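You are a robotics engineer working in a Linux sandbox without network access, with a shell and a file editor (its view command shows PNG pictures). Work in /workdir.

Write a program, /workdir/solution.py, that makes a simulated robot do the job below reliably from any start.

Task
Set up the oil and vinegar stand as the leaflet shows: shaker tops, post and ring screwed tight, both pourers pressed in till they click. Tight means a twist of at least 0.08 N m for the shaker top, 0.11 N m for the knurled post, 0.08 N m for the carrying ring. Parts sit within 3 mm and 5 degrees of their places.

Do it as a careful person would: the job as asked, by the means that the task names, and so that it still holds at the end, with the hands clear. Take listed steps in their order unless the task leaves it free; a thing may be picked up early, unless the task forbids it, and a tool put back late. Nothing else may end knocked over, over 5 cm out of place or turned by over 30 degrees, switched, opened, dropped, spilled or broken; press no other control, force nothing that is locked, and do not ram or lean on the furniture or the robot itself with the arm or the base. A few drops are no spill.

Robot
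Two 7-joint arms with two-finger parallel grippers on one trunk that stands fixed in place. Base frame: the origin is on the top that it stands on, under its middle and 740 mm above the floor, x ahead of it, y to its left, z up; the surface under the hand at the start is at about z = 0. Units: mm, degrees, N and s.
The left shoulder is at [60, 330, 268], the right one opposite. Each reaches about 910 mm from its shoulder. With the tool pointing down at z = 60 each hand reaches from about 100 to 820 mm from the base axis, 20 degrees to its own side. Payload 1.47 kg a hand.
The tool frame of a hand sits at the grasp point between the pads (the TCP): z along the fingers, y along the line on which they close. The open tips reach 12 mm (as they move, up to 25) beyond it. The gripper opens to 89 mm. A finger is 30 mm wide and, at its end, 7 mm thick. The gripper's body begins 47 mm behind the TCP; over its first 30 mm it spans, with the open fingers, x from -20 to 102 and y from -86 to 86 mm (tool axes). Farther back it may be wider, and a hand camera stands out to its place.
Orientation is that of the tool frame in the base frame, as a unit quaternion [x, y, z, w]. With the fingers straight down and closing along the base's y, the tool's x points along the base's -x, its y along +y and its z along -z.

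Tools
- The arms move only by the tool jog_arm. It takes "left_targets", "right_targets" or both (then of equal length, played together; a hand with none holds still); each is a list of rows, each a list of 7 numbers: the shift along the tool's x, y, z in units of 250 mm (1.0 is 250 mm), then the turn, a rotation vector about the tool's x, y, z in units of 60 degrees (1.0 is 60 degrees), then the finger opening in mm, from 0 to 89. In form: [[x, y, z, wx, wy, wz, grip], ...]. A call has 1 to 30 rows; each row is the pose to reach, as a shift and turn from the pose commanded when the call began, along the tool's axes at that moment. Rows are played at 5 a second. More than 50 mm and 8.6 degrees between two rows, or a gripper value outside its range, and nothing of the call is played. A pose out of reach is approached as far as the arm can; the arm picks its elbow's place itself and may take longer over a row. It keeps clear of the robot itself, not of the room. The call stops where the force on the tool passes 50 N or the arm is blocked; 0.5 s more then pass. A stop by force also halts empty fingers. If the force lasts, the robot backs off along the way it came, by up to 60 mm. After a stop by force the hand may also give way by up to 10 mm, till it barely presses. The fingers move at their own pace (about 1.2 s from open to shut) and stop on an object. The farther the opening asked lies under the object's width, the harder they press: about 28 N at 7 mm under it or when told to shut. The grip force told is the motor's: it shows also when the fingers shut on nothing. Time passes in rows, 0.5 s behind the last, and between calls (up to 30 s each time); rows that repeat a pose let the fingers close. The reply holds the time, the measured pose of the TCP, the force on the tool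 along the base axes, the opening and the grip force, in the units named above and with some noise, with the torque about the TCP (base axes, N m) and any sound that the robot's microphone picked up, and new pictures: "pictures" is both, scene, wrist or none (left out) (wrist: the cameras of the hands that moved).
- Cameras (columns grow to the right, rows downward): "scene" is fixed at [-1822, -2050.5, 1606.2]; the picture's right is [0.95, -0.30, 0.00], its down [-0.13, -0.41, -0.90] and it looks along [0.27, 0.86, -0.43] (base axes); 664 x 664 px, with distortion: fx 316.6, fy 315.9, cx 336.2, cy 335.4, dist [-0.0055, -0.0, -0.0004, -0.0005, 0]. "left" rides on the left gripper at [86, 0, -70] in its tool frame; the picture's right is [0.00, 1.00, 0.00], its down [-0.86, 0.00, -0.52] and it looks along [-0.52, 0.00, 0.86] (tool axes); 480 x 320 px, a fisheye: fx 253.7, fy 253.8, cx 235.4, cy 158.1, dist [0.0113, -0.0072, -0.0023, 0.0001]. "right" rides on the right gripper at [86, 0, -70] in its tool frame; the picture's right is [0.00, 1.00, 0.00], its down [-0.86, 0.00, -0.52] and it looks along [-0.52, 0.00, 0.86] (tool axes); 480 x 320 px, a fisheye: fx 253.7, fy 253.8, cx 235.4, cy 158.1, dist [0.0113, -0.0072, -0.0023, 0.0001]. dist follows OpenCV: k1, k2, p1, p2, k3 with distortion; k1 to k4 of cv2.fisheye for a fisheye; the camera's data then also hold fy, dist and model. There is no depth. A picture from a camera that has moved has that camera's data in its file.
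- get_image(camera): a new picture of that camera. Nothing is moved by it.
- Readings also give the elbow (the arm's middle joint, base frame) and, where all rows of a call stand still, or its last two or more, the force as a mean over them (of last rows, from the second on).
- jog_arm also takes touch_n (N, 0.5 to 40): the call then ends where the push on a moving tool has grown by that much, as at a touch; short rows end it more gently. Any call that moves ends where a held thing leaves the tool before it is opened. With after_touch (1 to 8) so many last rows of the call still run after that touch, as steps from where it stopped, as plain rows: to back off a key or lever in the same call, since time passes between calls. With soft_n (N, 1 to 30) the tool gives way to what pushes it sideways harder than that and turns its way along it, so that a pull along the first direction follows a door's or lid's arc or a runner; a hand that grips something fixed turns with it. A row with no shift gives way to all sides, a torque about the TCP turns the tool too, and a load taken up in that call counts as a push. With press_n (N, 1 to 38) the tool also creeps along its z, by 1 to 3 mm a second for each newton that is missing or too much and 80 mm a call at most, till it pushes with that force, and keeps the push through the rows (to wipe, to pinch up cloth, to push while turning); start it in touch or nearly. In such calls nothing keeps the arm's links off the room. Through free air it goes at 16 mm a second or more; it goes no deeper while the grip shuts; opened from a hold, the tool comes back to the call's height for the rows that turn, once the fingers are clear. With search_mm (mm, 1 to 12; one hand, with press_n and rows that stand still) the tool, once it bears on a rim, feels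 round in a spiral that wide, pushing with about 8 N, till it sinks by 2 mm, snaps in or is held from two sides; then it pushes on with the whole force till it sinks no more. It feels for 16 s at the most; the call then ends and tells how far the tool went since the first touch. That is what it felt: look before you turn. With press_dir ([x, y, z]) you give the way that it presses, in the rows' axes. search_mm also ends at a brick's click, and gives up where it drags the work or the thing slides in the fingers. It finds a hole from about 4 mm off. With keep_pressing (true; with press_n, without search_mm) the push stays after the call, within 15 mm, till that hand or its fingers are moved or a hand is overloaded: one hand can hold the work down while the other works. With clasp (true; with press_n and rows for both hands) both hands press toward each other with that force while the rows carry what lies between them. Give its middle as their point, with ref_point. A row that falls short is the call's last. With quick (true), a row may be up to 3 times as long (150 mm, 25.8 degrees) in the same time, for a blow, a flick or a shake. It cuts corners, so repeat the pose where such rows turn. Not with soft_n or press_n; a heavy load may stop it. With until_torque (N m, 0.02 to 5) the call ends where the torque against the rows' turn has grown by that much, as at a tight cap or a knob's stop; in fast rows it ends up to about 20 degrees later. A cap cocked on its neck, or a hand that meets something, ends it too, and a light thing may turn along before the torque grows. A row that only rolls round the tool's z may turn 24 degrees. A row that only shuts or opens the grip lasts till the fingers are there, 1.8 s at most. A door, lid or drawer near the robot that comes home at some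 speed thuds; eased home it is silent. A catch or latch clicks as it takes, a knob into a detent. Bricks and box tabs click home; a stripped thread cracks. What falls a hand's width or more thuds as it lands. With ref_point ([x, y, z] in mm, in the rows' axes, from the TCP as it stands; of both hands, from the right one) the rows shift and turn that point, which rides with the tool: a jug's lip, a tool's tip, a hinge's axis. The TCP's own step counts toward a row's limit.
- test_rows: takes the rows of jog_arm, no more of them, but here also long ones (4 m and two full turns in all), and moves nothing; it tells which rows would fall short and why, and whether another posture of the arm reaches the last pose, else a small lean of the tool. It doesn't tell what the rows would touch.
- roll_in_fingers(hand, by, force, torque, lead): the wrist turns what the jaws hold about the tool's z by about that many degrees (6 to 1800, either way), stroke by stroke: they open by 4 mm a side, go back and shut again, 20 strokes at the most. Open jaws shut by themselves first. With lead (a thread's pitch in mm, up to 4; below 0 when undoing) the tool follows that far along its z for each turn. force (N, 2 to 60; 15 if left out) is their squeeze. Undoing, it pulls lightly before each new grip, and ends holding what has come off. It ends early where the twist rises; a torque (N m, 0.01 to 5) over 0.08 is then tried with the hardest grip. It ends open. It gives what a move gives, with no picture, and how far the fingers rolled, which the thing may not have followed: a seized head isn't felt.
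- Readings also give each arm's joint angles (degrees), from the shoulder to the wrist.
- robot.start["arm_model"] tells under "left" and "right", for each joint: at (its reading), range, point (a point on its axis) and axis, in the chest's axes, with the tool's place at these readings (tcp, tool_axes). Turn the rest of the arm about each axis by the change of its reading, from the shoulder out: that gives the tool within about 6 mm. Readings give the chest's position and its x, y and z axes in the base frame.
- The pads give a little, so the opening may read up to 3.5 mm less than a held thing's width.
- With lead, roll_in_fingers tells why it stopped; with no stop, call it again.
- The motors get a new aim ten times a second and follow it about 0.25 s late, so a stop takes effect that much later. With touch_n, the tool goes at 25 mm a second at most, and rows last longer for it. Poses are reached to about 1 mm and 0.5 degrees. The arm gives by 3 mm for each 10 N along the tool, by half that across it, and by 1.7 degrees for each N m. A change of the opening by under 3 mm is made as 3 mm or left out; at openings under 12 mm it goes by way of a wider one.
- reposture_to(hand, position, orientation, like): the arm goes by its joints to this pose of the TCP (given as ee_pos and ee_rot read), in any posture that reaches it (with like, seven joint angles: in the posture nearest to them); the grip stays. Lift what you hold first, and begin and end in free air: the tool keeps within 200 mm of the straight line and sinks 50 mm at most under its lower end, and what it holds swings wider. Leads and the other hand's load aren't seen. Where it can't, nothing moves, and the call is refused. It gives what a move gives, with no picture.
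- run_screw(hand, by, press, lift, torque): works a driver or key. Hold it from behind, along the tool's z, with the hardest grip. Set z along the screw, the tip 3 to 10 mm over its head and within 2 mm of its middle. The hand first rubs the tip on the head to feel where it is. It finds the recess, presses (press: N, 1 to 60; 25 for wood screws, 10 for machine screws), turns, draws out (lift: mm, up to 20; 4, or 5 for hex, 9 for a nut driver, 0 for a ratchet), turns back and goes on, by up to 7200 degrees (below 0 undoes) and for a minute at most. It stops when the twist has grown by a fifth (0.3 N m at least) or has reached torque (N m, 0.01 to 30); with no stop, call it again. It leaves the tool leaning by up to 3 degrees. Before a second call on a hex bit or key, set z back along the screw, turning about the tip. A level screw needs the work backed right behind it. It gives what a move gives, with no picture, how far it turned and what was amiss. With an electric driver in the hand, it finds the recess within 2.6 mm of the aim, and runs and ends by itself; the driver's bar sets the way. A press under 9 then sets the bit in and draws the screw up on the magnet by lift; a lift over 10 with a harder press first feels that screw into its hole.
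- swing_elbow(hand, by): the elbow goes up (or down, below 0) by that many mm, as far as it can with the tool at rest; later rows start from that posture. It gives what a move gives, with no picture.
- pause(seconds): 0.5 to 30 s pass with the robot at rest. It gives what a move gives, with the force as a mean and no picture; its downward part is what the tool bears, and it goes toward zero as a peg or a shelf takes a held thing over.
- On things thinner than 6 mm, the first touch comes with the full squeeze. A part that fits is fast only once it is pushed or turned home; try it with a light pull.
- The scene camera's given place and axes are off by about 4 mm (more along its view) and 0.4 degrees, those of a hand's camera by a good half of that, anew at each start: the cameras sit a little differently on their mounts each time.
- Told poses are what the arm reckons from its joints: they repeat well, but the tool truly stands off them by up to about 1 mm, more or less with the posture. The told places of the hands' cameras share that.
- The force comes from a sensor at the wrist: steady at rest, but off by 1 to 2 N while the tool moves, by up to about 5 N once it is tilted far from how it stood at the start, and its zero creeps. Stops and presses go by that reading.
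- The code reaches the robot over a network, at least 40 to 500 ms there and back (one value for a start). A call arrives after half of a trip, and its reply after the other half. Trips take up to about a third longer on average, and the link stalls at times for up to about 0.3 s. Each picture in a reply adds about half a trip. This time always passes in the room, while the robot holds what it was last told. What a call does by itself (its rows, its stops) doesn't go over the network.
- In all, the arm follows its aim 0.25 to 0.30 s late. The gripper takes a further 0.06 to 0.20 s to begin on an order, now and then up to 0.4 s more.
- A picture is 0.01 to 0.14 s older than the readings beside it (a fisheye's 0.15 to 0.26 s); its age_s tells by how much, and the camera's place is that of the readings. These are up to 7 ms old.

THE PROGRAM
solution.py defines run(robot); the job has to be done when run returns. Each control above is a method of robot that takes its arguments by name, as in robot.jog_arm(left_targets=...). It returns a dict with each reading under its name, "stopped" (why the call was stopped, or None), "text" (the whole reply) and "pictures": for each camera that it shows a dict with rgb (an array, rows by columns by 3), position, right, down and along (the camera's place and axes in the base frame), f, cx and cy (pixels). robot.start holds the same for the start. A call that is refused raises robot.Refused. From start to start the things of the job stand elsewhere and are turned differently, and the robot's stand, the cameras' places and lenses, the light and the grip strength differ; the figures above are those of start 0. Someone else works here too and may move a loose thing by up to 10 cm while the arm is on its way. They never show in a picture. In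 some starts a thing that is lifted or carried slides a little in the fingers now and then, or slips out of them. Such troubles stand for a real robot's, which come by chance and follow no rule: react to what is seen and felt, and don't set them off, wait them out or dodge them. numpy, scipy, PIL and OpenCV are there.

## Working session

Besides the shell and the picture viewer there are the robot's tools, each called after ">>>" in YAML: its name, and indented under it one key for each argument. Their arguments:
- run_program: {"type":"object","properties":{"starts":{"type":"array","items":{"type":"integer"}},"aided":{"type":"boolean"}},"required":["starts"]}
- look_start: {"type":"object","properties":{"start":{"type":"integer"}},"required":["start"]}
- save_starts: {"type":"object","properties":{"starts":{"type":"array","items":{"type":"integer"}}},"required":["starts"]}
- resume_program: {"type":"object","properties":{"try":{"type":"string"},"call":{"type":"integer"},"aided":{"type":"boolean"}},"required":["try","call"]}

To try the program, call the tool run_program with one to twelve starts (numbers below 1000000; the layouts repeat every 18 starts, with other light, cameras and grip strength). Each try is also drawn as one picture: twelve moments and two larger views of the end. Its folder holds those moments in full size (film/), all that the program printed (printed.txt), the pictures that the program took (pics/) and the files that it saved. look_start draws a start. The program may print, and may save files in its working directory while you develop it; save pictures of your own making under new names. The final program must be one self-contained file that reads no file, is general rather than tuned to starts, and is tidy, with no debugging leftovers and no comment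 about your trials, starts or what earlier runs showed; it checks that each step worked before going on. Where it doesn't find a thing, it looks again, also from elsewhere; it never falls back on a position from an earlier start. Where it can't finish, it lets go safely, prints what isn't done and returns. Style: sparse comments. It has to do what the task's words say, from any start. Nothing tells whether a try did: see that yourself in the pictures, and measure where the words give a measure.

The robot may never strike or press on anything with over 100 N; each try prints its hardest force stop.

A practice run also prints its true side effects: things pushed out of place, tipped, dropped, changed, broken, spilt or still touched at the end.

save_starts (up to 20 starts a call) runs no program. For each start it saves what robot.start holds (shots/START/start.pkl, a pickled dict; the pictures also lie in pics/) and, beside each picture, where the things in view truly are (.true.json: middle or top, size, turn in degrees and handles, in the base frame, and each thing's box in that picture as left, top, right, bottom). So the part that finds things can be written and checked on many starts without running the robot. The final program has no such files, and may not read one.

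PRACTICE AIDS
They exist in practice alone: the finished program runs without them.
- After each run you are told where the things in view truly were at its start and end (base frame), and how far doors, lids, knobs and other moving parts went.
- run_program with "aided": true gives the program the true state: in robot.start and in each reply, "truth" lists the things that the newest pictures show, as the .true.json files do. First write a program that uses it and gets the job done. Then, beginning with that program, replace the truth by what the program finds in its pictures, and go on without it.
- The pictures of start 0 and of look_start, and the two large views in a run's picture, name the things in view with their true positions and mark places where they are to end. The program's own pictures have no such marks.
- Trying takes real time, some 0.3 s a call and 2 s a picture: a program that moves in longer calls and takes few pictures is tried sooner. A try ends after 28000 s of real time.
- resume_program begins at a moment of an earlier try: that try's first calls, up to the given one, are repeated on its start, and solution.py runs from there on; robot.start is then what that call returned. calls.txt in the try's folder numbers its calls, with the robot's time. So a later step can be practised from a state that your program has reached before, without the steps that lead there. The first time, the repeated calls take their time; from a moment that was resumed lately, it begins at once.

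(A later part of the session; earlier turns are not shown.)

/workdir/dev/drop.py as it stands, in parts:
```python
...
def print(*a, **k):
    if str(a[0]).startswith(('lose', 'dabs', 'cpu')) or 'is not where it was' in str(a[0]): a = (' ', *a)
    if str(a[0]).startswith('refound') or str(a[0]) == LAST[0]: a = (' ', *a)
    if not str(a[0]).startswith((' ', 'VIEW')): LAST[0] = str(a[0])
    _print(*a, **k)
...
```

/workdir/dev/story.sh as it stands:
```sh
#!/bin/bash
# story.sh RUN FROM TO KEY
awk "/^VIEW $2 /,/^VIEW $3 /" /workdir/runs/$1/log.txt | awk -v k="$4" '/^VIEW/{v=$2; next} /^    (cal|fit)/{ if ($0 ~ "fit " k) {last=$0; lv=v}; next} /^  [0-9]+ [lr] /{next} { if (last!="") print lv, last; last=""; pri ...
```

>>> run_program:
  starts: [6,12,13,14,15,16]
  aided: true

```text
start 6: the program ran to its end; ended at 1022 s after 484 calls; force stops 0; side effects: none; picture: runs/069_start6/film.png
truly, at the start (base frame, mm): salt shaker middle [97.0, -135.0, 29.0], turned -69.0 degrees; pepper shaker middle [227.0, 134.0, 29.0], turned 38.0 degrees; oil bottle middle [145.0, 26.0, 58.0], turned 18.0 degrees; vinegar bottle middle [372.0, 33.0, 58.0], turned -17.0 degrees; shaker top middle [200.0, -208.0, 9.0], turned -53.0 degrees; shaker top middle [525.0, -121.0, 9.0], turned -27.0 degrees; knurled post middle [427.0, -236.0, 75.0], turned -44.0 degrees; carrying ring middle [371.0, -319.0, 7.0], turned 155.0 degrees; pourer middle [605.0, -236.0, 11.0], turned 30.0 degrees; pourer middle [670.0, -324.0, 11.0], turned 146.0 degrees; leaflet middle [497.0, 158.0, 133.0], turned -48.0 degrees; marble plinth middle [322.0, -103.0, 20.0], turned -45.0 degrees; fittings block middle [470.0, -278.0, 10.0], turned -44.0 degrees
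truly, at the end (base frame, mm): salt shaker middle [264.0, -96.0, 49.0], turned -45.0 degrees; pepper shaker middle [328.0, -160.0, 49.0], turned 45.0 degrees; oil bottle middle [145.0, 26.0, 58.0], turned 18.0 degrees; vinegar bottle middle [372.0, 33.0, 58.0], turned -17.0 degrees; shaker top middle [171.0, -334.0, 9.0], turned -72.0 degrees; shaker top middle [264.0, -96.0, 77.0], turned 175.0 degrees; knurled post middle [427.0, -236.0, 75.0], turned -44.0 degrees; carrying ring middle [371.0, -319.0, 7.0], turned 155.0 degrees; pourer middle [605.0, -236.0, 11.0], turned 30.0 degrees; pourer middle [670.0, -324.0, 11.0], turned 146.0 degrees; fittings block middle [470.0, -278.0, 10.0], turned -44.0 degrees; leaflet middle [497.0, 158.0, 133.0], turned -48.0 degrees; marble plinth middle [322.0, -103.0, 20.0], turned -45.0 degrees
21 out of reach
39 no way to take hold of the shaker top where it lay
41 out of reach
43 no way to take hold of the shaker top where it lay
45 BAD FIND shaker top 0.78 [ 159.9 -321.5    8.4] truth [163.0, -320.0, 16.0] -37.0 104 err [-3.1 -1.5 -7.6]
46 stopped in row 16 (left hand): the force on the tool changed by as much as was asked; the commanded pose now lies on the row's line, as far along as the tool got
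48 BAD FIND shaker top 0.78 [ 159.1 -312.3    8.3] truth [162.0, -313.0, 17.0] -42.0 90 err [-2.9  0.7 -8.7]
52 out of reach
57 no way to take hold of the shaker top where it lay
60 GIVE UP shaker top [([171.0, -334.0, 9.0], 180), ([264.0, -96.0, 77.0], 0)]

start 12: the program ran to its end; ended at 2138 s after 912 calls; force stops 0; side effects: none; picture: runs/069_start12/film.png
truly, at the start (base frame, mm): salt shaker middle [267.0, -314.0, 29.0], turned -101.0 degrees; pepper shaker middle [196.0, 253.0, 29.0], turned 16.0 degrees; oil bottle middle [166.0, -34.0, 58.0], turned -40.0 degrees; vinegar bottle middle [207.0, 113.0, 58.0], turned -10.0 degrees; shaker top middle [696.0, -230.0, 9.0], turned -12.0 degrees; shaker top middle [348.0, -350.0, 9.0], turned -36.0 degrees; knurled post middle [478.0, -174.0, 75.0], turned -47.0 degrees; carrying ring middle [446.0, -424.0, 7.0], turned 39.0 degrees; pourer middle [428.0, -241.0, 11.0], turned -156.0 degrees; pourer middle [514.0, -83.0, 11.0], turned 105.0 degrees; leaflet middle [524.0, 125.0, 133.0], turned -47.0 degrees; marble plinth middle [322.0, -102.0, 20.0], turned -45.0 degrees; fittings block middle [519.0, -218.0, 10.0], turned -47.0 degrees
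truly, at the end (base frame, mm): salt shaker middle [264.0, -96.0, 49.0], turned -135.0 degrees; pepper shaker middle [329.0, -160.0, 49.0], turned 45.0 degrees; oil bottle middle [166.0, -34.0, 58.0], turned -40.0 degrees; vinegar bottle middle [207.0, 113.0, 58.0], turned -10.0 degrees; shaker top middle [329.0, -160.0, 77.0], turned -54.0 degrees; shaker top middle [264.0, -96.0, 77.0], turned -138.0 degrees; knurled post middle [330.0, -94.0, 90.0], turned -155.0 degrees; carrying ring middle [304.0, -42.0, 36.0], turned 34.0 degrees; pourer middle [428.0, -241.0, 11.0], turned -156.0 degrees; pourer middle [514.0, -83.0, 11.0], turned 105.0 degrees; marble plinth middle [322.0, -102.0, 20.0], turned -45.0 degrees; leaflet middle [524.0, 125.0, 133.0], turned -47.0 degrees; fittings block middle [519.0, -218.0, 10.0], turned -47.0 degrees
60 RECOVERED shaker top 36
68 BAD FIND knurled post 0.75 [ 273.5 -159.6   21.5] truth [272.0, -172.0, 22.0] 175.0 103 err [ 1.5 12.4 -0.5]
72 RECOVERED knurled post 7
95 no way to take hold of the carrying ring where it lay
128 not found: carrying ring
132 GIVE UP carrying ring [([304.0, -42.0, 36.0], 122)]

start 13: the program ran to its end; ended at 997 s after 438 calls; force stops 0; side effects: ladoxydo salt top is still touched; picture: runs/069_start13/film.png
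truly, at the start (base frame, mm): salt shaker middle [71.0, -115.0, 29.0], turned -7.0 degrees; pepper shaker middle [142.0, 210.0, 29.0], turned 162.0 degrees; oil bottle middle [262.0, 123.0, 58.0], turned 99.0 degrees; shaker top middle [250.0, -260.0, 9.0], turned 142.0 degrees; shaker top middle [442.0, -91.0, 9.0], turned 167.0 degrees; knurled post middle [368.0, -148.0, 75.0], turned -45.0 degrees; carrying ring middle [305.0, 17.0, 7.0], turned -70.0 degrees; pourer middle [497.0, -317.0, 11.0], turned -149.0 degrees; pourer middle [526.0, -223.0, 11.0], turned -51.0 degrees; leaflet middle [459.0, 169.0, 133.0], turned -48.0 degrees; water glass middle [859.0, -159.0, 45.0], turned -20.0 degrees; fittings block middle [410.0, -191.0, 10.0], turned -45.0 degrees; marble plinth middle [216.0, -67.0, 20.0], turned -45.0 degrees; ouzo bottle middle [1064.0, -364.0, 90.0], turned -95.0 degrees
truly, at the end (base frame, mm): salt shaker middle [156.0, -65.0, 49.0], turned 46.0 degrees; pepper shaker middle [221.0, -127.0, 49.0], turned -133.0 degrees; oil bottle middle [262.0, 123.0, 58.0], turned 99.0 degrees; shaker top middle [258.0, -447.0, 45.0], turned -30.0 degrees; knurled post middle [368.0, -148.0, 75.0], turned -45.0 degrees; carrying ring middle [305.0, 17.0, 7.0], turned -70.0 degrees; pourer middle [497.0, -317.0, 11.0], turned -149.0 degrees; pourer middle [526.0, -223.0, 11.0], turned -51.0 degrees; fittings block middle [410.0, -191.0, 10.0], turned -45.0 degrees; marble plinth middle [213.0, -70.0, 20.0], turned -44.0 degrees; leaflet middle [459.0, 169.0, 133.0], turned -48.0 degrees
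40 reposture_to was refused: it found no way there; nothing moved
58 GIVE UP shaker top [([292.0, -350.0, 9.0], 180), ([156.0, -65.0, 77.0], 0)]

start 14: the program ran to its end; ended at 1467 s after 725 calls; force stops 0; side effects: none; picture: runs/069_start14/film.png
truly, at the start (base frame, mm): salt shaker middle [107.0, 3.0, 29.0], turned -96.0 degrees; pepper shaker middle [185.0, -148.0, 29.0], turned 60.0 degrees; oil bottle middle [340.0, 135.0, 58.0], turned 91.0 degrees; vinegar bottle middle [214.0, -40.0, 58.0], turned 88.0 degrees; shaker top middle [343.0, -356.0, 9.0], turned 94.0 degrees; shaker top middle [711.0, -308.0, 9.0], turned 141.0 degrees; knurled post middle [530.0, -285.0, 75.0], turned -42.0 degrees; carrying ring middle [489.0, -313.0, 7.0], turned 35.0 degrees; pourer middle [401.0, -459.0, 11.0], turned 62.0 degrees; pourer middle [657.0, -461.0, 11.0], turned -128.0 degrees; leaflet middle [692.0, -7.0, 133.0], turned -38.0 degrees; marble plinth middle [392.0, -173.0, 20.0], turned -45.0 degrees; fittings block middle [574.0, -326.0, 10.0], turned -42.0 degrees
truly, at the end (base frame, mm): salt shaker middle [335.0, -167.0, 49.0], turned -44.0 degrees; pepper shaker middle [398.0, -230.0, 49.0], turned 45.0 degrees; oil bottle middle [373.0, -111.0, 78.0], turned -139.0 degrees; vinegar bottle middle [455.0, -193.0, 78.0], turned -22.0 degrees; shaker top middle [335.0, -167.0, 77.0], turned -35.0 degrees; shaker top middle [398.0, -230.0, 77.0], turned -87.0 degrees; knurled post middle [401.0, -165.0, 90.0], turned -33.0 degrees; carrying ring middle [401.0, -165.0, 179.0], turned 132.0 degrees; pourer middle [373.0, -111.0, 151.0], turned 106.0 degrees; pourer middle [420.0, -179.0, 31.0], turned -13.0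 degrees; marble plinth middle [393.0, -173.0, 20.0], turned -45.0 degrees; fittings block middle [583.0, -334.0, 10.0], turned -42.0 degrees; leaflet middle [692.0, -7.0, 133.0], turned -38.0 degrees
28 RECOVERED shaker top 7
38 RECOVERED knurled post 5
49 RECOVERED carrying ring 4
60 RECOVERED oil bottle 6
66 stopped (right hand): the held thing left the tool; the commanded pose is now the measured one
70 RECOVERED vinegar bottle 7
81 no way to take hold of the pourer where it lay
119 GIVE UP pourer [([373.0, -111.0, 151.0], 0), ([420.0, -179.0, 31.0], 90)]

start 15: the program ran to its end; ended at 1313 s after 793 calls; force stops 0; side effects: none; picture: runs/069_start15/film.png
truly, at the start (base frame, mm): salt shaker middle [278.0, 133.0, 29.0], turned -73.0 degrees; pepper shaker middle [100.0, 32.0, 29.0], turned 1.0 degrees; oil bottle middle [425.0, 17.0, 58.0], turned 117.0 degrees; vinegar bottle middle [218.0, 215.0, 58.0], turned 102.0 degrees; shaker top middle [459.0, -298.0, 9.0], turned 122.0 degrees; shaker top middle [349.0, -181.0, 9.0], turned 13.0 degrees; knurled post middle [395.0, -121.0, 75.0], turned -43.0 degrees; carrying ring middle [617.0, -215.0, 7.0], turned -145.0 degrees; pourer middle [534.0, -127.0, 11.0], turned -5.0 degrees; leaflet middle [435.0, 273.0, 133.0], turned -56.0 degrees; fittings block middle [439.0, -161.0, 10.0], turned -43.0 degrees; marble plinth middle [251.0, -32.0, 20.0], turned -45.0 degrees
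truly, at the end (base frame, mm): salt shaker middle [193.0, -16.0, 49.0], turned -47.0 degrees; pepper shaker middle [256.0, -80.0, 49.0], turned 45.0 degrees; oil bottle middle [230.0, 39.0, 78.0], turned 80.0 degrees; vinegar bottle middle [312.0, -43.0, 78.0], turned 129.0 degrees; shaker top middle [193.0, -16.0, 77.0], turned 23.0 degrees; shaker top middle [256.0, -80.0, 77.0], turned -32.0 degrees; knurled post middle [258.0, -14.0, 90.0], turned 95.0 degrees; carrying ring middle [258.0, -14.0, 179.0], turned -43.0 degrees; pourer middle [312.0, -43.0, 151.0], turned 2.0 degrees; pourer middle [230.0, 39.0, 151.0], turned 75.0 degrees; leaflet middle [435.0, 273.0, 133.0], turned -56.0 degrees
24 BAD FIND shaker top 0.72 [240.3  24.7  42.3] truth [194.0, -25.0, 77.0] 24.0 0 err [ 46.3  49.7 -34.7]
28 no way to take hold of the shaker top where it lay
41 RECOVERED shaker top 20
53 RECOVERED knurled post 7
60 BAD FIND carrying ring 0.67 [305.3  21.9   4.5] truth [318.0, 16.0, 20.0] 169.0 123 err [-12.7   5.9 -15.5]
60 no way to take hold of the carrying ring where it lay
67 RECOVERED carrying ring 9
76 RECOVERED oil bottle 4
98 BAD FIND pourer 0.76 [321.4  13.9  11. ] truth [337.0, 6.0, 11.0] -134.0 90 err [-15.6   7.9  -0. ]
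98 no way to take hold of the pourer where it lay
102 RECOVERED pourer 7
106 The stand is set up.

start 16: the program ran to its end; ended at 1132 s after 521 calls; force stops 0; side effects: none; picture: runs/069_start16/film.png
truly, at the start (base frame, mm): salt shaker middle [804.0, -127.0, 29.0], turned 159.0 degrees; pepper shaker middle [750.0, -2.0, 29.0], turned -121.0 degrees; oil bottle middle [574.0, 184.0, 58.0], turned 34.0 degrees; vinegar bottle middle [631.0, -97.0, 58.0], turned -83.0 degrees; shaker top middle [506.0, 138.0, 9.0], turned 175.0 degrees; shaker top middle [285.0, -181.0, 9.0], turned -38.0 degrees; knurled post middle [269.0, -56.0, 75.0], turned -179.0 degrees; carrying ring middle [529.0, -140.0, 7.0], turned 77.0 degrees; pourer middle [252.0, 78.0, 11.0], turned -40.0 degrees; pourer middle [443.0, -174.0, 11.0], turned -1.0 degrees; leaflet middle [559.0, -318.0, 133.0], turned 179.0 degrees; marble plinth middle [450.0, -5.0, 20.0], turned -180.0 degrees; fittings block middle [209.0, -57.0, 10.0], turned -179.0 degrees
truly, at the end (base frame, mm): salt shaker middle [496.0, 31.0, 49.0], turned 90.0 degrees; pepper shaker middle [405.0, 31.0, 49.0], turned 0.0 degrees; oil bottle middle [574.0, 184.0, 58.0], turned 34.0 degrees; vinegar bottle middle [631.0, -97.0, 58.0], turned -83.0 degrees; shaker top middle [405.0, 31.0, 77.0], turned 100.0 degrees; shaker top middle [496.0, 31.0, 77.0], turned 156.0 degrees; knurled post middle [450.0, -17.0, 90.0], turned -141.0 degrees; carrying ring middle [460.0, 41.0, 35.0], turned -58.0 degrees; pourer middle [252.0, 78.0, 11.0], turned -40.0 degrees; pourer middle [443.0, -174.0, 11.0], turned -1.0 degrees; marble plinth middle [450.0, -5.0, 20.0], turned -180.0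 degrees; fittings block middle [209.0, -56.0, 10.0], turned -179.0 degrees
26 RECOVERED shaker top 6
36 RECOVERED knurled post 5
45 BAD FIND carrying ring 0.65 [460.5  33.7  53.3] truth [460.0, 41.0, 36.0] -66.0 75 err [ 0.5 -7.3 17.3]
45 no way to take hold of the carrying ring where it lay
52 BAD FIND carrying ring 0.71 [460.2  27.7  48.5] truth [460.0, 41.0, 36.0] -66.0 75 err [  0.2 -13.3  12.5]
52 no way to take hold of the carrying ring where it lay
64 BAD FIND carrying ring 0.7 [469.6  52.   45.7] truth [460.0, 41.0, 35.0] -58.0 76 err [ 9.6 11.  10.7]
64 no way to take hold of the carrying ring where it lay
66 BAD FIND carrying ring 0.68 [469.3  51.8  45.7] truth [460.0, 41.0, 35.0] -58.0 76 err [ 9.3 10.8 10.7]
66 no way to take hold of the carrying ring where it lay
71 BAD FIND carrying ring 0.75 [456.4  43.4  42.5] truth [460.0, 41.0, 35.0] -58.0 76 err [-3.6  2.4  7.5]
71 no way to take hold of the carrying ring where it lay
78 BAD FIND carrying ring 0.75 [456.1  46.   44.3] truth [460.0, 41.0, 35.0] -58.0 76 err [-3.9  5.   9.3]
78 no way to take hold of the carrying ring where it lay
82 GIVE UP carrying ring [([460.0, 41.0, 35.0], 76)]
```

```bash
cd /workdir && dev/story.sh 069_start13 18 60 "shaker top" | cut -c1-120 | head -50; echo; dev/story.sh 069_start12 24 61 "shaker top" | cut -c1-120 | head -40
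```

```text
22 refound shaker top 5 0.79 [188.5 -85.9 27.7] 66 truth [189, -86, 29] -11 180 err [-0.5 0.1 -1.3]
24 fit shaker top 0.58 truth [189, -86, 29] -11 180 err [-7.6 8.1 -1.2]
24 lose shaker top in pick [181.5 -77.6 27.8] truth [189, -86, 29] -11 180 err [-7.5 8.4 -1.2]
27 refound shaker top 3 0.79 [187.9 -86.4 30. ] 8 truth [189, -87, 29] -11 180 err [-1.1 0.6 1. ]
29 fit shaker top nan truth [189, -87, 29] -11 180 err [ 1.5 -0.6 1.3]
29 lose shaker top in pick [187.9 -85.7 30.3] truth [189, -87, 29] -11 180 err [-1.1 1.3 1.3]
32 refound shaker top 3 0.86 [187.9 -85.4 28.3] 14 truth [189, -87, 29] -11 180 err [-1.1 1.6 -0.7]
35 fit shaker top 0.53 truth [271, -254, 41] -58 179 err [-0.6 3.1 -3.4]
35 dab shaker top h -2.3 fit -2.3
37 fit shaker top 0.76 truth [252, -275, 39] 3 180 err [ 0.8 -0.2 -0.6]
37 dab shaker top h -0.3 fit -0.3
39 fit shaker top 0.85 truth [176, -240, 46] 133 91 err [ 0.5 0.3 -0.5]
39 dab shaker top h 0.1 fit 0.1
40 fit shaker top 0.87 truth [178, -242, 17] 128 90 err [-1.4 0.2 -0.6]
40 REFUSED reposture_to [ 69. -25. -1. 173. -20. 62. -132.] [ 57. -18. -0. 168. -25. 79. 2.] [ 183. -314. 97.]
40 reposture_to was refused: it found no way there; nothing moved
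41 fit shaker top 0.72 truth [201, -284, 46] 64 91 err [ 0.8 -0.4 0.9]
41 dab shaker top h 0.2 fit 0.2
42 fit shaker top 0.75 truth [221, -294, 9] 26 180 err [ 0.6 -0.2 -0.3]
42 REFUSED reposture_to [ 75. 25. 2. 116. -106. 59. 140.] [ 91. 31. 0. 123. -122. 50. 157.] [ 173. -245. 51.]
42 reposture_to was refused: it found no way there; nothing moved
42 REFUSED reposture_to [ 75. 25. 2. 116. -106. 59. 140.] [ 91. 31. 0. 123. -122. 50. 157.] [ 173. -245. 51.]
42 reposture_to was refused: it found no way there; nothing moved
42 REFUSED reposture_to [ 75. 25. 2. 116. -106. 59. 140.] [ 91. 31. 0. 123. -122. 50. 157.] [ 173. -245. 51.]
42 reposture_to was refused: it found no way there; nothing moved
44 fit shaker top 0.77 truth [215, -284, 39] 36 180 err [ 0.5 0.7 -0.7]
44 dab shaker top h -0.1 fit -0.1
46 fit shaker top 0.61 truth [199, -323, 38] 39 180 err [-1.5 -0.2 -1.7]
46 dab shaker top h 0.3 fit 0.3
48 fit shaker top 0.74 truth [158, -205, 38] 26 180 err [ 1.6 -0. 0.9]
48 dab shaker top h 0.1 fit 0.1
50 fit shaker top 0.64 truth [139, -193, 38] 28 180 err [-1.4 0.6 -2. ]
50 dab shaker top h -0 fit -0
52 fit shaker top 0.74 truth [214, -282, 39] 87 180 err [ 0.8 0.8 -0.9]
52 dab shaker top h -0.3 fit -0.3
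54 fit shaker top 0.77 truth [273, -264, 38] 97 180 err [ 1.2 -0.2 -0.3]
54 dab shaker top h 0.5 fit 0.5
57 fit shaker top 0.64 truth [292, -349, 39] 97 180 err [-1.5 0.2 -1.8]
57 dab shaker top h -0.1 fit -0.1
58 fit shaker top 0.54 truth [292, -350, 9] 97 180 err [ 0.3 -1.3 -0.4]
58 GIVE UP shaker top [([292, -350, 9], 180), ([156, -65, 77], 0)]
58 cpu 358.093874536

24 fit shaker top 0.55 truth [329, -160, 109] -61 0 err [-1.6 -0.2 -1.2]
24 lose shaker top in bring_over [ 324.8 -163.9 114. ] truth [329, -160, 109] -61 0 err [-4.2 -3.9 5. ]
24 DROP shaker top
24 dropped
26 refound shaker top 2 0.73 [ 239.2 -169.2 8.4] 0 truth [237, -171, 9] 53 180 err [ 2.2 1.8 -0.6]
29 fit shaker top 0.72 truth [143, -167, 39] 28 180 err [-0.3 0.4 0.3]
29 dab shaker top h -0.2 fit -0.2
31 fit shaker top 0.8 truth [172, -178, 39] 26 180 err [ 0.2 -0.2 -0.2]
31 dab shaker top h 0.1 fit 0.1
33 fit shaker top 0.78 truth [132, -154, 39] 20 180 err [-0.6 0.3 0.6]
33 dab shaker top h -0.2 fit -0.2
35 fit shaker top 0.69 truth [127, -140, 39] 11 180 err [-0.6 0.3 0.3]
35 dab shaker top h -0 fit -0
37 fit shaker top 0.88 truth [169, -227, 38] 41 180 err [ 0.9 -0. -0. ]
37 dab shaker top h 0.4 fit 0.4
39 fit shaker top 0.89 truth [153, -132, 39] 0 179 err [ 1.1 -0.6 -0.5]
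39 dab shaker top h 0.2 fit 0.2
41 fit shaker top 0.85 truth [121, -115, 38] -7 180 err [-0.4 -0.7 -0.1]
41 dab shaker top h -0.4 fit -0.4
43 fit shaker top 0.76 truth [224, -335, 47] -66 91 err [ 1.1 0.1 -0.1]
43 dab shaker top h -1.1 fit -1.1
46 fit shaker top 0.73 truth [247, -243, 38] -173 180 err [ 0.8 -1.1 0.3]
46 dab shaker top h -0 fit -0
48 fit shaker top 0.73 truth [263, -314, 39] 134 180 err [ 0.2 -1.4 -0.2]
48 dab shaker top h -0.2 fit -0.2
50 fit shaker top 0.55 truth [299, -304, 38] 143 180 err [-1. 1.7 -2.1]
50 dab shaker top h -0.1 fit -0.1
52 fit shaker top 0.84 truth [244, -273, 46] -138 91 err [ 0.2 -0. -0.9]
52 dab shaker top h 0.4 fit 0.4
53 fit shaker top 0.24 truth [259, -291, 9] -58 180 err [-31.7 5.3 7.4]
53 lose shaker top in look [ 243.8 -272.6 16.4] truth [259, -291, 9] -58 180 err [-15.2 18.4 7.4]
55 refound shaker top 2 0.81 [ 259.4 -293. 16.4] 91 truth [259, -291, 9] -58 180 err [ 0.4 -2. 7.4]
58 fit shaker top 0.77 truth [263, -384, 47] 8 91 err [ 0.5 0.7 -1.1]
58 dab shaker top h 0 fit 0
60 fit shaker top 0.74 truth [328, -161, 110] 125 6 err [ 0.4 0.9 -0.2]
60 dab shaker top h 1.4 fit 1.9
60 RECOVERED shaker top 36
```

```bash
cd /workdir && python - <<'E'
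import pickle,glob
for run,a,b in (('069_start13',18,59),('069_start12',24,61),('069_start6',18,61)):
  print(run); last=None
  for n in range(a,b):
    try: d=pickle.load(open(f'runs/{run}/v{n:03d}.pkl','rb'))
    except Exception: break
    ts=[([int(x) for x in t['centre']],t['tilt']) for t in d['truth'] if 'top' in t['name'] and t['centre'][2]!=77]
    print(f"{n}{d['why'][:2]}{d['side'][0]}", ts if ts!=last else '', end='; '); last=ts
  print()
E
```

```text
069_start13
18lol [([189, -86, 29], 180)]; 19lol ; 20lol ; 21lol ; 22lor ; 23lor ; 24lol ; 25lol [([189, -87, 29], 180)]; 26lol ; 27lol ; 28lol ; 29lor ; 30lor ; 31lor ; 32lor ; 33lol ; 34lol ; 35lol [([271, -254, 41], 179)]; 36lol [([271, -254, 9], 180)]; 37lol [([252, -275, 39], 180)]; 38lol [([253, -276, 9], 180)]; 39lol [([176, -240, 46], 91)]; 40lor [([178, -242, 17], 90)]; 41lor [([201, -284, 46], 91)]; 42lol [([221, -294, 9], 180)]; 43lol ; 44lol [([215, -284, 39], 180)]; 45lol [([215, -284, 9], 180)]; 46lol [([199, -323, 38], 180)]; 47lol [([199, -323, 9], 180)]; 48lol [([158, -205, 38], 180)]; 49lol [([158, -205, 9], 180)]; 50lol [([139, -193, 38], 180)]; 51lol [([139, -192, 9], 180)]; 52lol [([214, -282, 39], 180)]; 53lol [([214, -282, 9], 180)]; 54lol [([273, -264, 38], 180)]; 55lor [([273, -264, 9], 180)]; 56lol ; 57lol [([292, -349, 39], 180)]; 58lor [([292, -350, 9], 180)]; 
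069_start12
24lor [([329, -160, 109], 0)]; 25lor [([237, -171, 9], 180)]; 26lor ; 27lol ; 28lol ; 29lol [([143, -167, 39], 180)]; 30lol [([144, -167, 9], 180)]; 31lol [([172, -178, 39], 180)]; 32lol [([173, -179, 9], 180)]; 33lol [([132, -154, 39], 180)]; 34lol [([132, -154, 9], 180)]; 35lol [([127, -140, 39], 180)]; 36lol [([127, -141, 9], 180)]; 37lol [([169, -227, 38], 180)]; 38lol [([169, -227, 9], 180)]; 39lol [([153, -132, 39], 179)]; 40lol [([154, -132, 9], 180)]; 41lol [([121, -115, 38], 180)]; 42lol [([121, -115, 9], 180)]; 43lol [([224, -335, 47], 91)]; 44lor [([206, -346, 9], 180)]; 45lol ; 46lol [([247, -243, 38], 180)]; 47lol [([247, -244, 9], 180)]; 48lol [([263, -314, 39], 180)]; 49lol [([263, -315, 9], 180)]; 50lol [([299, -304, 38], 180)]; 51lol [([299, -304, 9], 180)]; 52lol [([244, -273, 46], 91)]; 53lor [([259, -291, 9], 180)]; 54lor ; 55lor ; 56lor ; 57lol ; 58lol [([263, -384, 47], 91)]; 59lor [([266, -383, 17], 90)]; 60lor [([328, -161, 110], 6)]; 
069_start6
18lol [([200, -208, 9], 0)]; 19lol [([327, -160, 110], 0)]; 20lol [([154, -344, 9], 180)]; 21lol ; 22lol ; 23lol ; 24lol ; 25lol ; 26lol ; 27lol ; 28lol ; 29lol ; 30lol ; 31lol ; 32lol ; 33lor ; 34lor ; 35lor ; 36lor ; 37lor ; 38lor ; 39lor ; 40lor [([150, -332, 9], 180)]; 41lor ; 42lor ; 43lor ; 44lol [([163, -320, 16], 104)]; 45lol ; 46lor ; 47lol [([162, -313, 17], 90)]; 48lol ; 49lor ; 50lol ; 51lor ; 52lol ; 53lol ; 54lol ; 55lol ; 56lol [([190, -323, 46], 93)]; 57lor [([171, -334, 9], 180)]; 58lor ; 59lor ; 60lol ; 
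```

```bash
cd /workdir && cat src/c_arm.py; sed -n 1,88p src/a_geom.py; cp -r src dev/src_v14
```

```text
# ---------------------------------------------------------------- arms

FOLDED = np.array([0, -45, 0, 125, 0, 100, 0.])


class Arm:
    """One arm's kinematics, with the third joint kept still (at zero the elbow is up), and its jog commands."""

    def __init__(self, robot, side, readings):
        self.robot, self.side, self.readings = robot, side, readings
        model = readings['arm_model'][side]
        chest = at(*readings['chest position'])
        chest[:3, :3] = np.transpose(readings['chest axes'])
        self.zero = np.array(model['at'])
        self.limits = np.array(model['range']) + [4, -4]
        self.limits[5, 0] = 12
        self.points = apply(chest, np.array(model['point']))
        self.axes = unit(np.array(model['axis']) @ chest[:3, :3].T)
        self.cross = np.cross(np.eye(3), self.axes[:, None])
        tool = at(*model['tcp'])
        tool[:3, :3] = np.transpose(model['tool_axes'])
        self.tool = chest @ tool
        self.base = self.points[0] * [1, 1, 0]
        self.outward = np.sign(self.forward(FOLDED[None])[2][0, 3, 1] * self.base[1])
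        self.aim, self.grip = self.pose, min(self.width, OPEN)
        self.load = self.hold = self.held_width = self.grasp = None
        self.heard = ''
        self.parked, self.failed = FOLDED, np.zeros((0, 7))

    def read(self, name):
        return np.array(self.readings[f'{self.side}_{name}'], float)

    @property
    def pose(self):
        return frame(self.read('ee_pos'), Rotation.from_quat(self.read('ee_rot')).as_rotvec(degrees=True))

    @property
    def joints(self):
        return self.read('joint angles')

    @property
    def width(self):
        return float(self.read('width'))

    def forward(self, q):
        """Tool poses, joint points and joint axes for rows of joint angles."""
        a = np.radians(q - self.zero)[:, :, None, None]
        turns = np.eye(3) + np.sin(a) * self.cross + (1 - np.cos(a)) * (self.cross @ self.cross)
        T = np.tile(np.eye(4), (len(q), 1, 1))
        points, axes = np.empty((2, len(q), 7, 3))
        R, t = T[:, :3, :3], T[:, :3, 3]
        for i in range(7):
            points[:, i], axes[:, i] = R @ self.points[i] + t, R @ self.axes[i]
            R[:] = R @ turns[:, i]
            t[:] = points[:, i] - R @ self.points[i]
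        return T @ self.tool, points, axes

    def facing(self, points):
        d = points - self.base
        return np.degrees(np.arctan2(d[..., 1], d[..., 0])) * np.sign(self.axes[0, 2])

    def solve(self, poses, seed=None):
        """Joint angles for the poses, and which of the poses are within reach."""
        poses = poses.reshape(-1, 4, 4)
        q = np.zeros((len(poses), 7)) + ([0, 0, 0, 105, 0, 75, 0] if seed is None else seed)
        if seed is None:
            q[:, 0] = self.facing(poses[:, :3, 3] - 250 * poses[:, :3, 2])
            T, _, axes = self.forward(q)
            D = inv(T) @ poses
            roll = np.degrees(np.arctan2(D[:, 1, 0] - D[:, 0, 1], D[:, 0, 0] + D[:, 1, 1]))
            q[:, 6] = roll * np.sign(np.sum(axes[:, 6] * T[:, :3, 2], 1))
        left = np.arange(len(q))
        for _ in range(25):
            if not len(left):
                break
            T, points, axes = self.forward(q[left])
            miss = np.hstack([(poses[left, :3, 3] - T[:, :3, 3]) / 300, np.radians(turn_of(poses[left] @ inv(T)))])
            J = np.concatenate([np.cross(axes, T[:, None, :3, 3] - points) / 300, axes], 2)
            J[:, 2] = 0
            step = (J @ np.linalg.solve(J.transpose(0, 2, 1) @ J + 2e-3 * np.eye(6), miss[..., None]))[..., 0]
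            q[left] += np.degrees(step / np.maximum(1, 2 * np.abs(step).max(1, keepdims=True)))
            left = left[np.abs(miss).max(1) > 5e-4]
        q = (q + 180) % 360 - 180
        ok = self.allows(q)
        ok[left] = False
        return q, ok

    def allows(self, q):
        return ((q > self.limits[:, 0]) & (q < self.limits[:, 1])).all(-1) & (q[..., 3] > 24)

    def shuns(self, q):
        """Whether the postures are close to one that the arm failed to take."""
        return (np.abs(q[:, None] - self.failed)[..., :6].max(-1) < 8).any(1)

    def links(self, q):
        """Tool poses, and balls round the upper arm and the forearm; the last two are housings that stand out sideways."""
        T, points, axes = self.forward(q)
        shoulder, elbow, wrist = points[:, 1], points[:, 3], points[:, 5]
        bend = wrist + axes[:, 4] * np.sum((elbow - wrist) * axes[:, 4], 1, keepdims=True)
        centres = [wrist + (bend - wrist) * k for k in (0, .2, .4, .6, .8, 1)]
        centres += [elbow, points[:, 2], (points[:, 2] + shoulder) / 2, (wrist + T[:, :3, 3] - 247 * T[:, :3, 2]) / 2]
        centres += [elbow + 62 * self.outward * axes[:, 3], bend + 35 * self.outward * axes[:, 3]]
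        return T, np.stack(centres, 1), np.array([55, 48, 48, 50, 50, 50, 62, 62, 68, 52, 48, 48.])

    def balls(self, q, opening, load=None):
        T, centres, radii = self.links(q)
        hand = hand_balls(opening) if load is None else np.vstack([hand_balls(opening), load])
        return np.hstack([centres, apply(T, hand[:, :3])]), np.r_[radii, hand[:, 3]]

    def load_balls(self):
        if self.load is None:
            return None
        balls = self.load.balls()
        return np.c_[apply(self.load.local, balls[:, :3]), balls[:, 3]]

    def spill_angle(self, q):
        if self.load is None or not self.load.spills:
            return np.zeros(len(q))
        return angle_between((self.forward(q)[0] @ self.load.local)[:, :3, 2], UP)

    def levelled(self, q):
        """Postures near to these in which an open vessel in the hand stands upright."""
        if not self.spill_angle(q).any():
            return q
        poses = self.forward(q)[0]
        poses[:, :3, :3] = (righting((poses @ self.load.local)[:, :3, 2]) @ poses)[:, :3, :3]
        q, ok = self.solve(poses, q)
        return q[ok]

    def call(self, tool, **options):
        try:
            reply = getattr(self.robot, tool)(**options)
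        except self.robot.Refused as refusal:
            raise Trouble(f'{tool} was refused: {refusal}')
        self.readings.update(reply)
        self.heard += str(reply.get('heard', ''))
        return reply

    def lost_load(self):
        return self.load is not None and self.width < self.held_width - 4

    def jog(self, poses, hold=0, **options):
        """Plays the poses as rows. Returns the reply; only a stop that the options ask for is no trouble."""
        D = inv(self.aim) @ poses
        rows = np.c_[D[:, :3, 3] / 250, turn_of(D) / 60, np.full(len(D), self.grip)].tolist()
        reply = self.call('jog_arm', pictures='none', **{f'{self.side}_targets': rows + rows[-1:] * hold}, **options)
        short = any('out of reach' in key for key in reply)
        self.aim = self.pose if reply['stopped'] or short or 'press_n' in options else poses[-1]
        if self.load is None and 'left the tool' in (reply['stopped'] or ''):
            return self.straight(poses[-1], step=10, **options)
        if reply['stopped'] and not ('asked' in reply['stopped'] or 'press_n' in options) or short:
            raise Trouble(reply['stopped'] or 'out of reach')
        return reply

    def follow(self, poses, hold=0, **options):
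        for start in range(0, len(poses), 26):
            reply = self.jog(poses[start:start + 26], hold if start + 26 >= len(poses) else 0, **options)
            if reply['stopped']:
                break
        return reply

    def straight(self, pose, step=25, hold=0, **options):
        return self.follow(between(self.aim, pose, step, 5), hold, **options)

    def roll(self, pose, start, end):
        self.follow(pose @ rot_z(np.linspace(start, end, int(abs(end - start) / 22) + 2)[1:]))
        return end

        self.grip = float(np.clip(opening, 0, OPEN))
        return self.jog(self.aim[None])

    def repose(self, q):
        pose = self.forward(q[None])[0][0]
        self.failed = np.vstack([self.failed, q])
        reply = self.call('reposture_to', hand=self.side, position=pose[:3, 3].tolist(), like=q.tolist(),
                          orientation=Rotation.from_matrix(pose[:3, :3]).as_quat().tolist())
        self.failed = self.failed[:-1]
        self.aim = self.pose if reply['stopped'] else pose
        if reply['stopped'] or self.lost_load():
            raise Trouble(reply['stopped'] or f'the {self.load.name} slipped out')


"""Sets up the oil and vinegar stand: finds the parts with the hand cameras, then fits them in the leaflet's order."""
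from collections import Counter, namedtuple
from copy import copy
from functools import cached_property

import cv2
import numpy as np
from scipy.ndimage import gaussian_filter
from scipy.sparse.csgraph import dijkstra
from scipy.spatial.distance import cdist
from scipy.spatial.transform import Rotation

HANDS = ('left', 'right')
OPEN = 89.0
FRONT, WALL = -390, 490  # the table's edges, from the middle of the stand
UP = np.array([0, 0, 1.])
RNG = np.random.default_rng(0)


class Trouble(Exception):
    """A step did not go as planned."""


# ---------------------------------------------------------------- poses (4 x 4, mm and degrees)

def unit(v):
    return v / (np.linalg.norm(v, axis=-1, keepdims=True) + 1e-12)


def frame(position=(0, 0, 0), turn=(0, 0, 0)):
    position, turn = np.broadcast_arrays(np.asarray(position, float), np.asarray(turn, float))
    T = np.tile(np.eye(4), turn.shape[:-1] + (1, 1))
    T[..., :3, :3] = Rotation.from_rotvec(np.radians(turn).reshape(-1, 3)).as_matrix().reshape(turn.shape + (3,))
    T[..., :3, 3] = position
    return T


def at(x=0, y=0, z=0):
    return frame(np.stack(np.broadcast_arrays(x, y, z), -1))


def rot_y(angle):
    return frame(turn=np.multiply.outer(angle, [0, 1, 0]))


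def rot_z(angle):
    return frame(turn=np.multiply.outer(angle, [0, 0, 1]))


def turn_of(T):
    return Rotation.from_matrix(T[..., :3, :3]).as_rotvec(degrees=True)


def inv(T):
    return np.linalg.inv(T)


def apply(T, points):
    return points @ np.swapaxes(T[..., :3, :3], -1, -2) + T[..., None, :3, 3]


def length(v):
    return np.linalg.norm(v, axis=-1)


def angle_between(a, b):
    return np.degrees(np.arccos(np.clip(np.sum(unit(a) * unit(b), -1), -1, 1)))


def righting(axis):
    """The shortest turn that makes the axis point up."""
    return frame(turn=unit(np.cross(axis, UP)) * angle_between(axis, UP)[..., None])


def pointing_down(yaw, pitch=0):
    """A positive pitch raises the camera's side of the hand."""
    return rot_z(yaw) @ rot_y(180 + np.asarray(pitch))


def between(A, B, step, angle):
    """Poses on the straight way from A to B, without A."""
    D = inv(A) @ B
    shift, turn = D[:3, 3], turn_of(D)
    n = int(max(length(shift) / step, length(turn) / angle)) + 1
    share = np.arange(1, n + 1)[:, None] / n
    return A @ frame(share * shift, share * turn)
```

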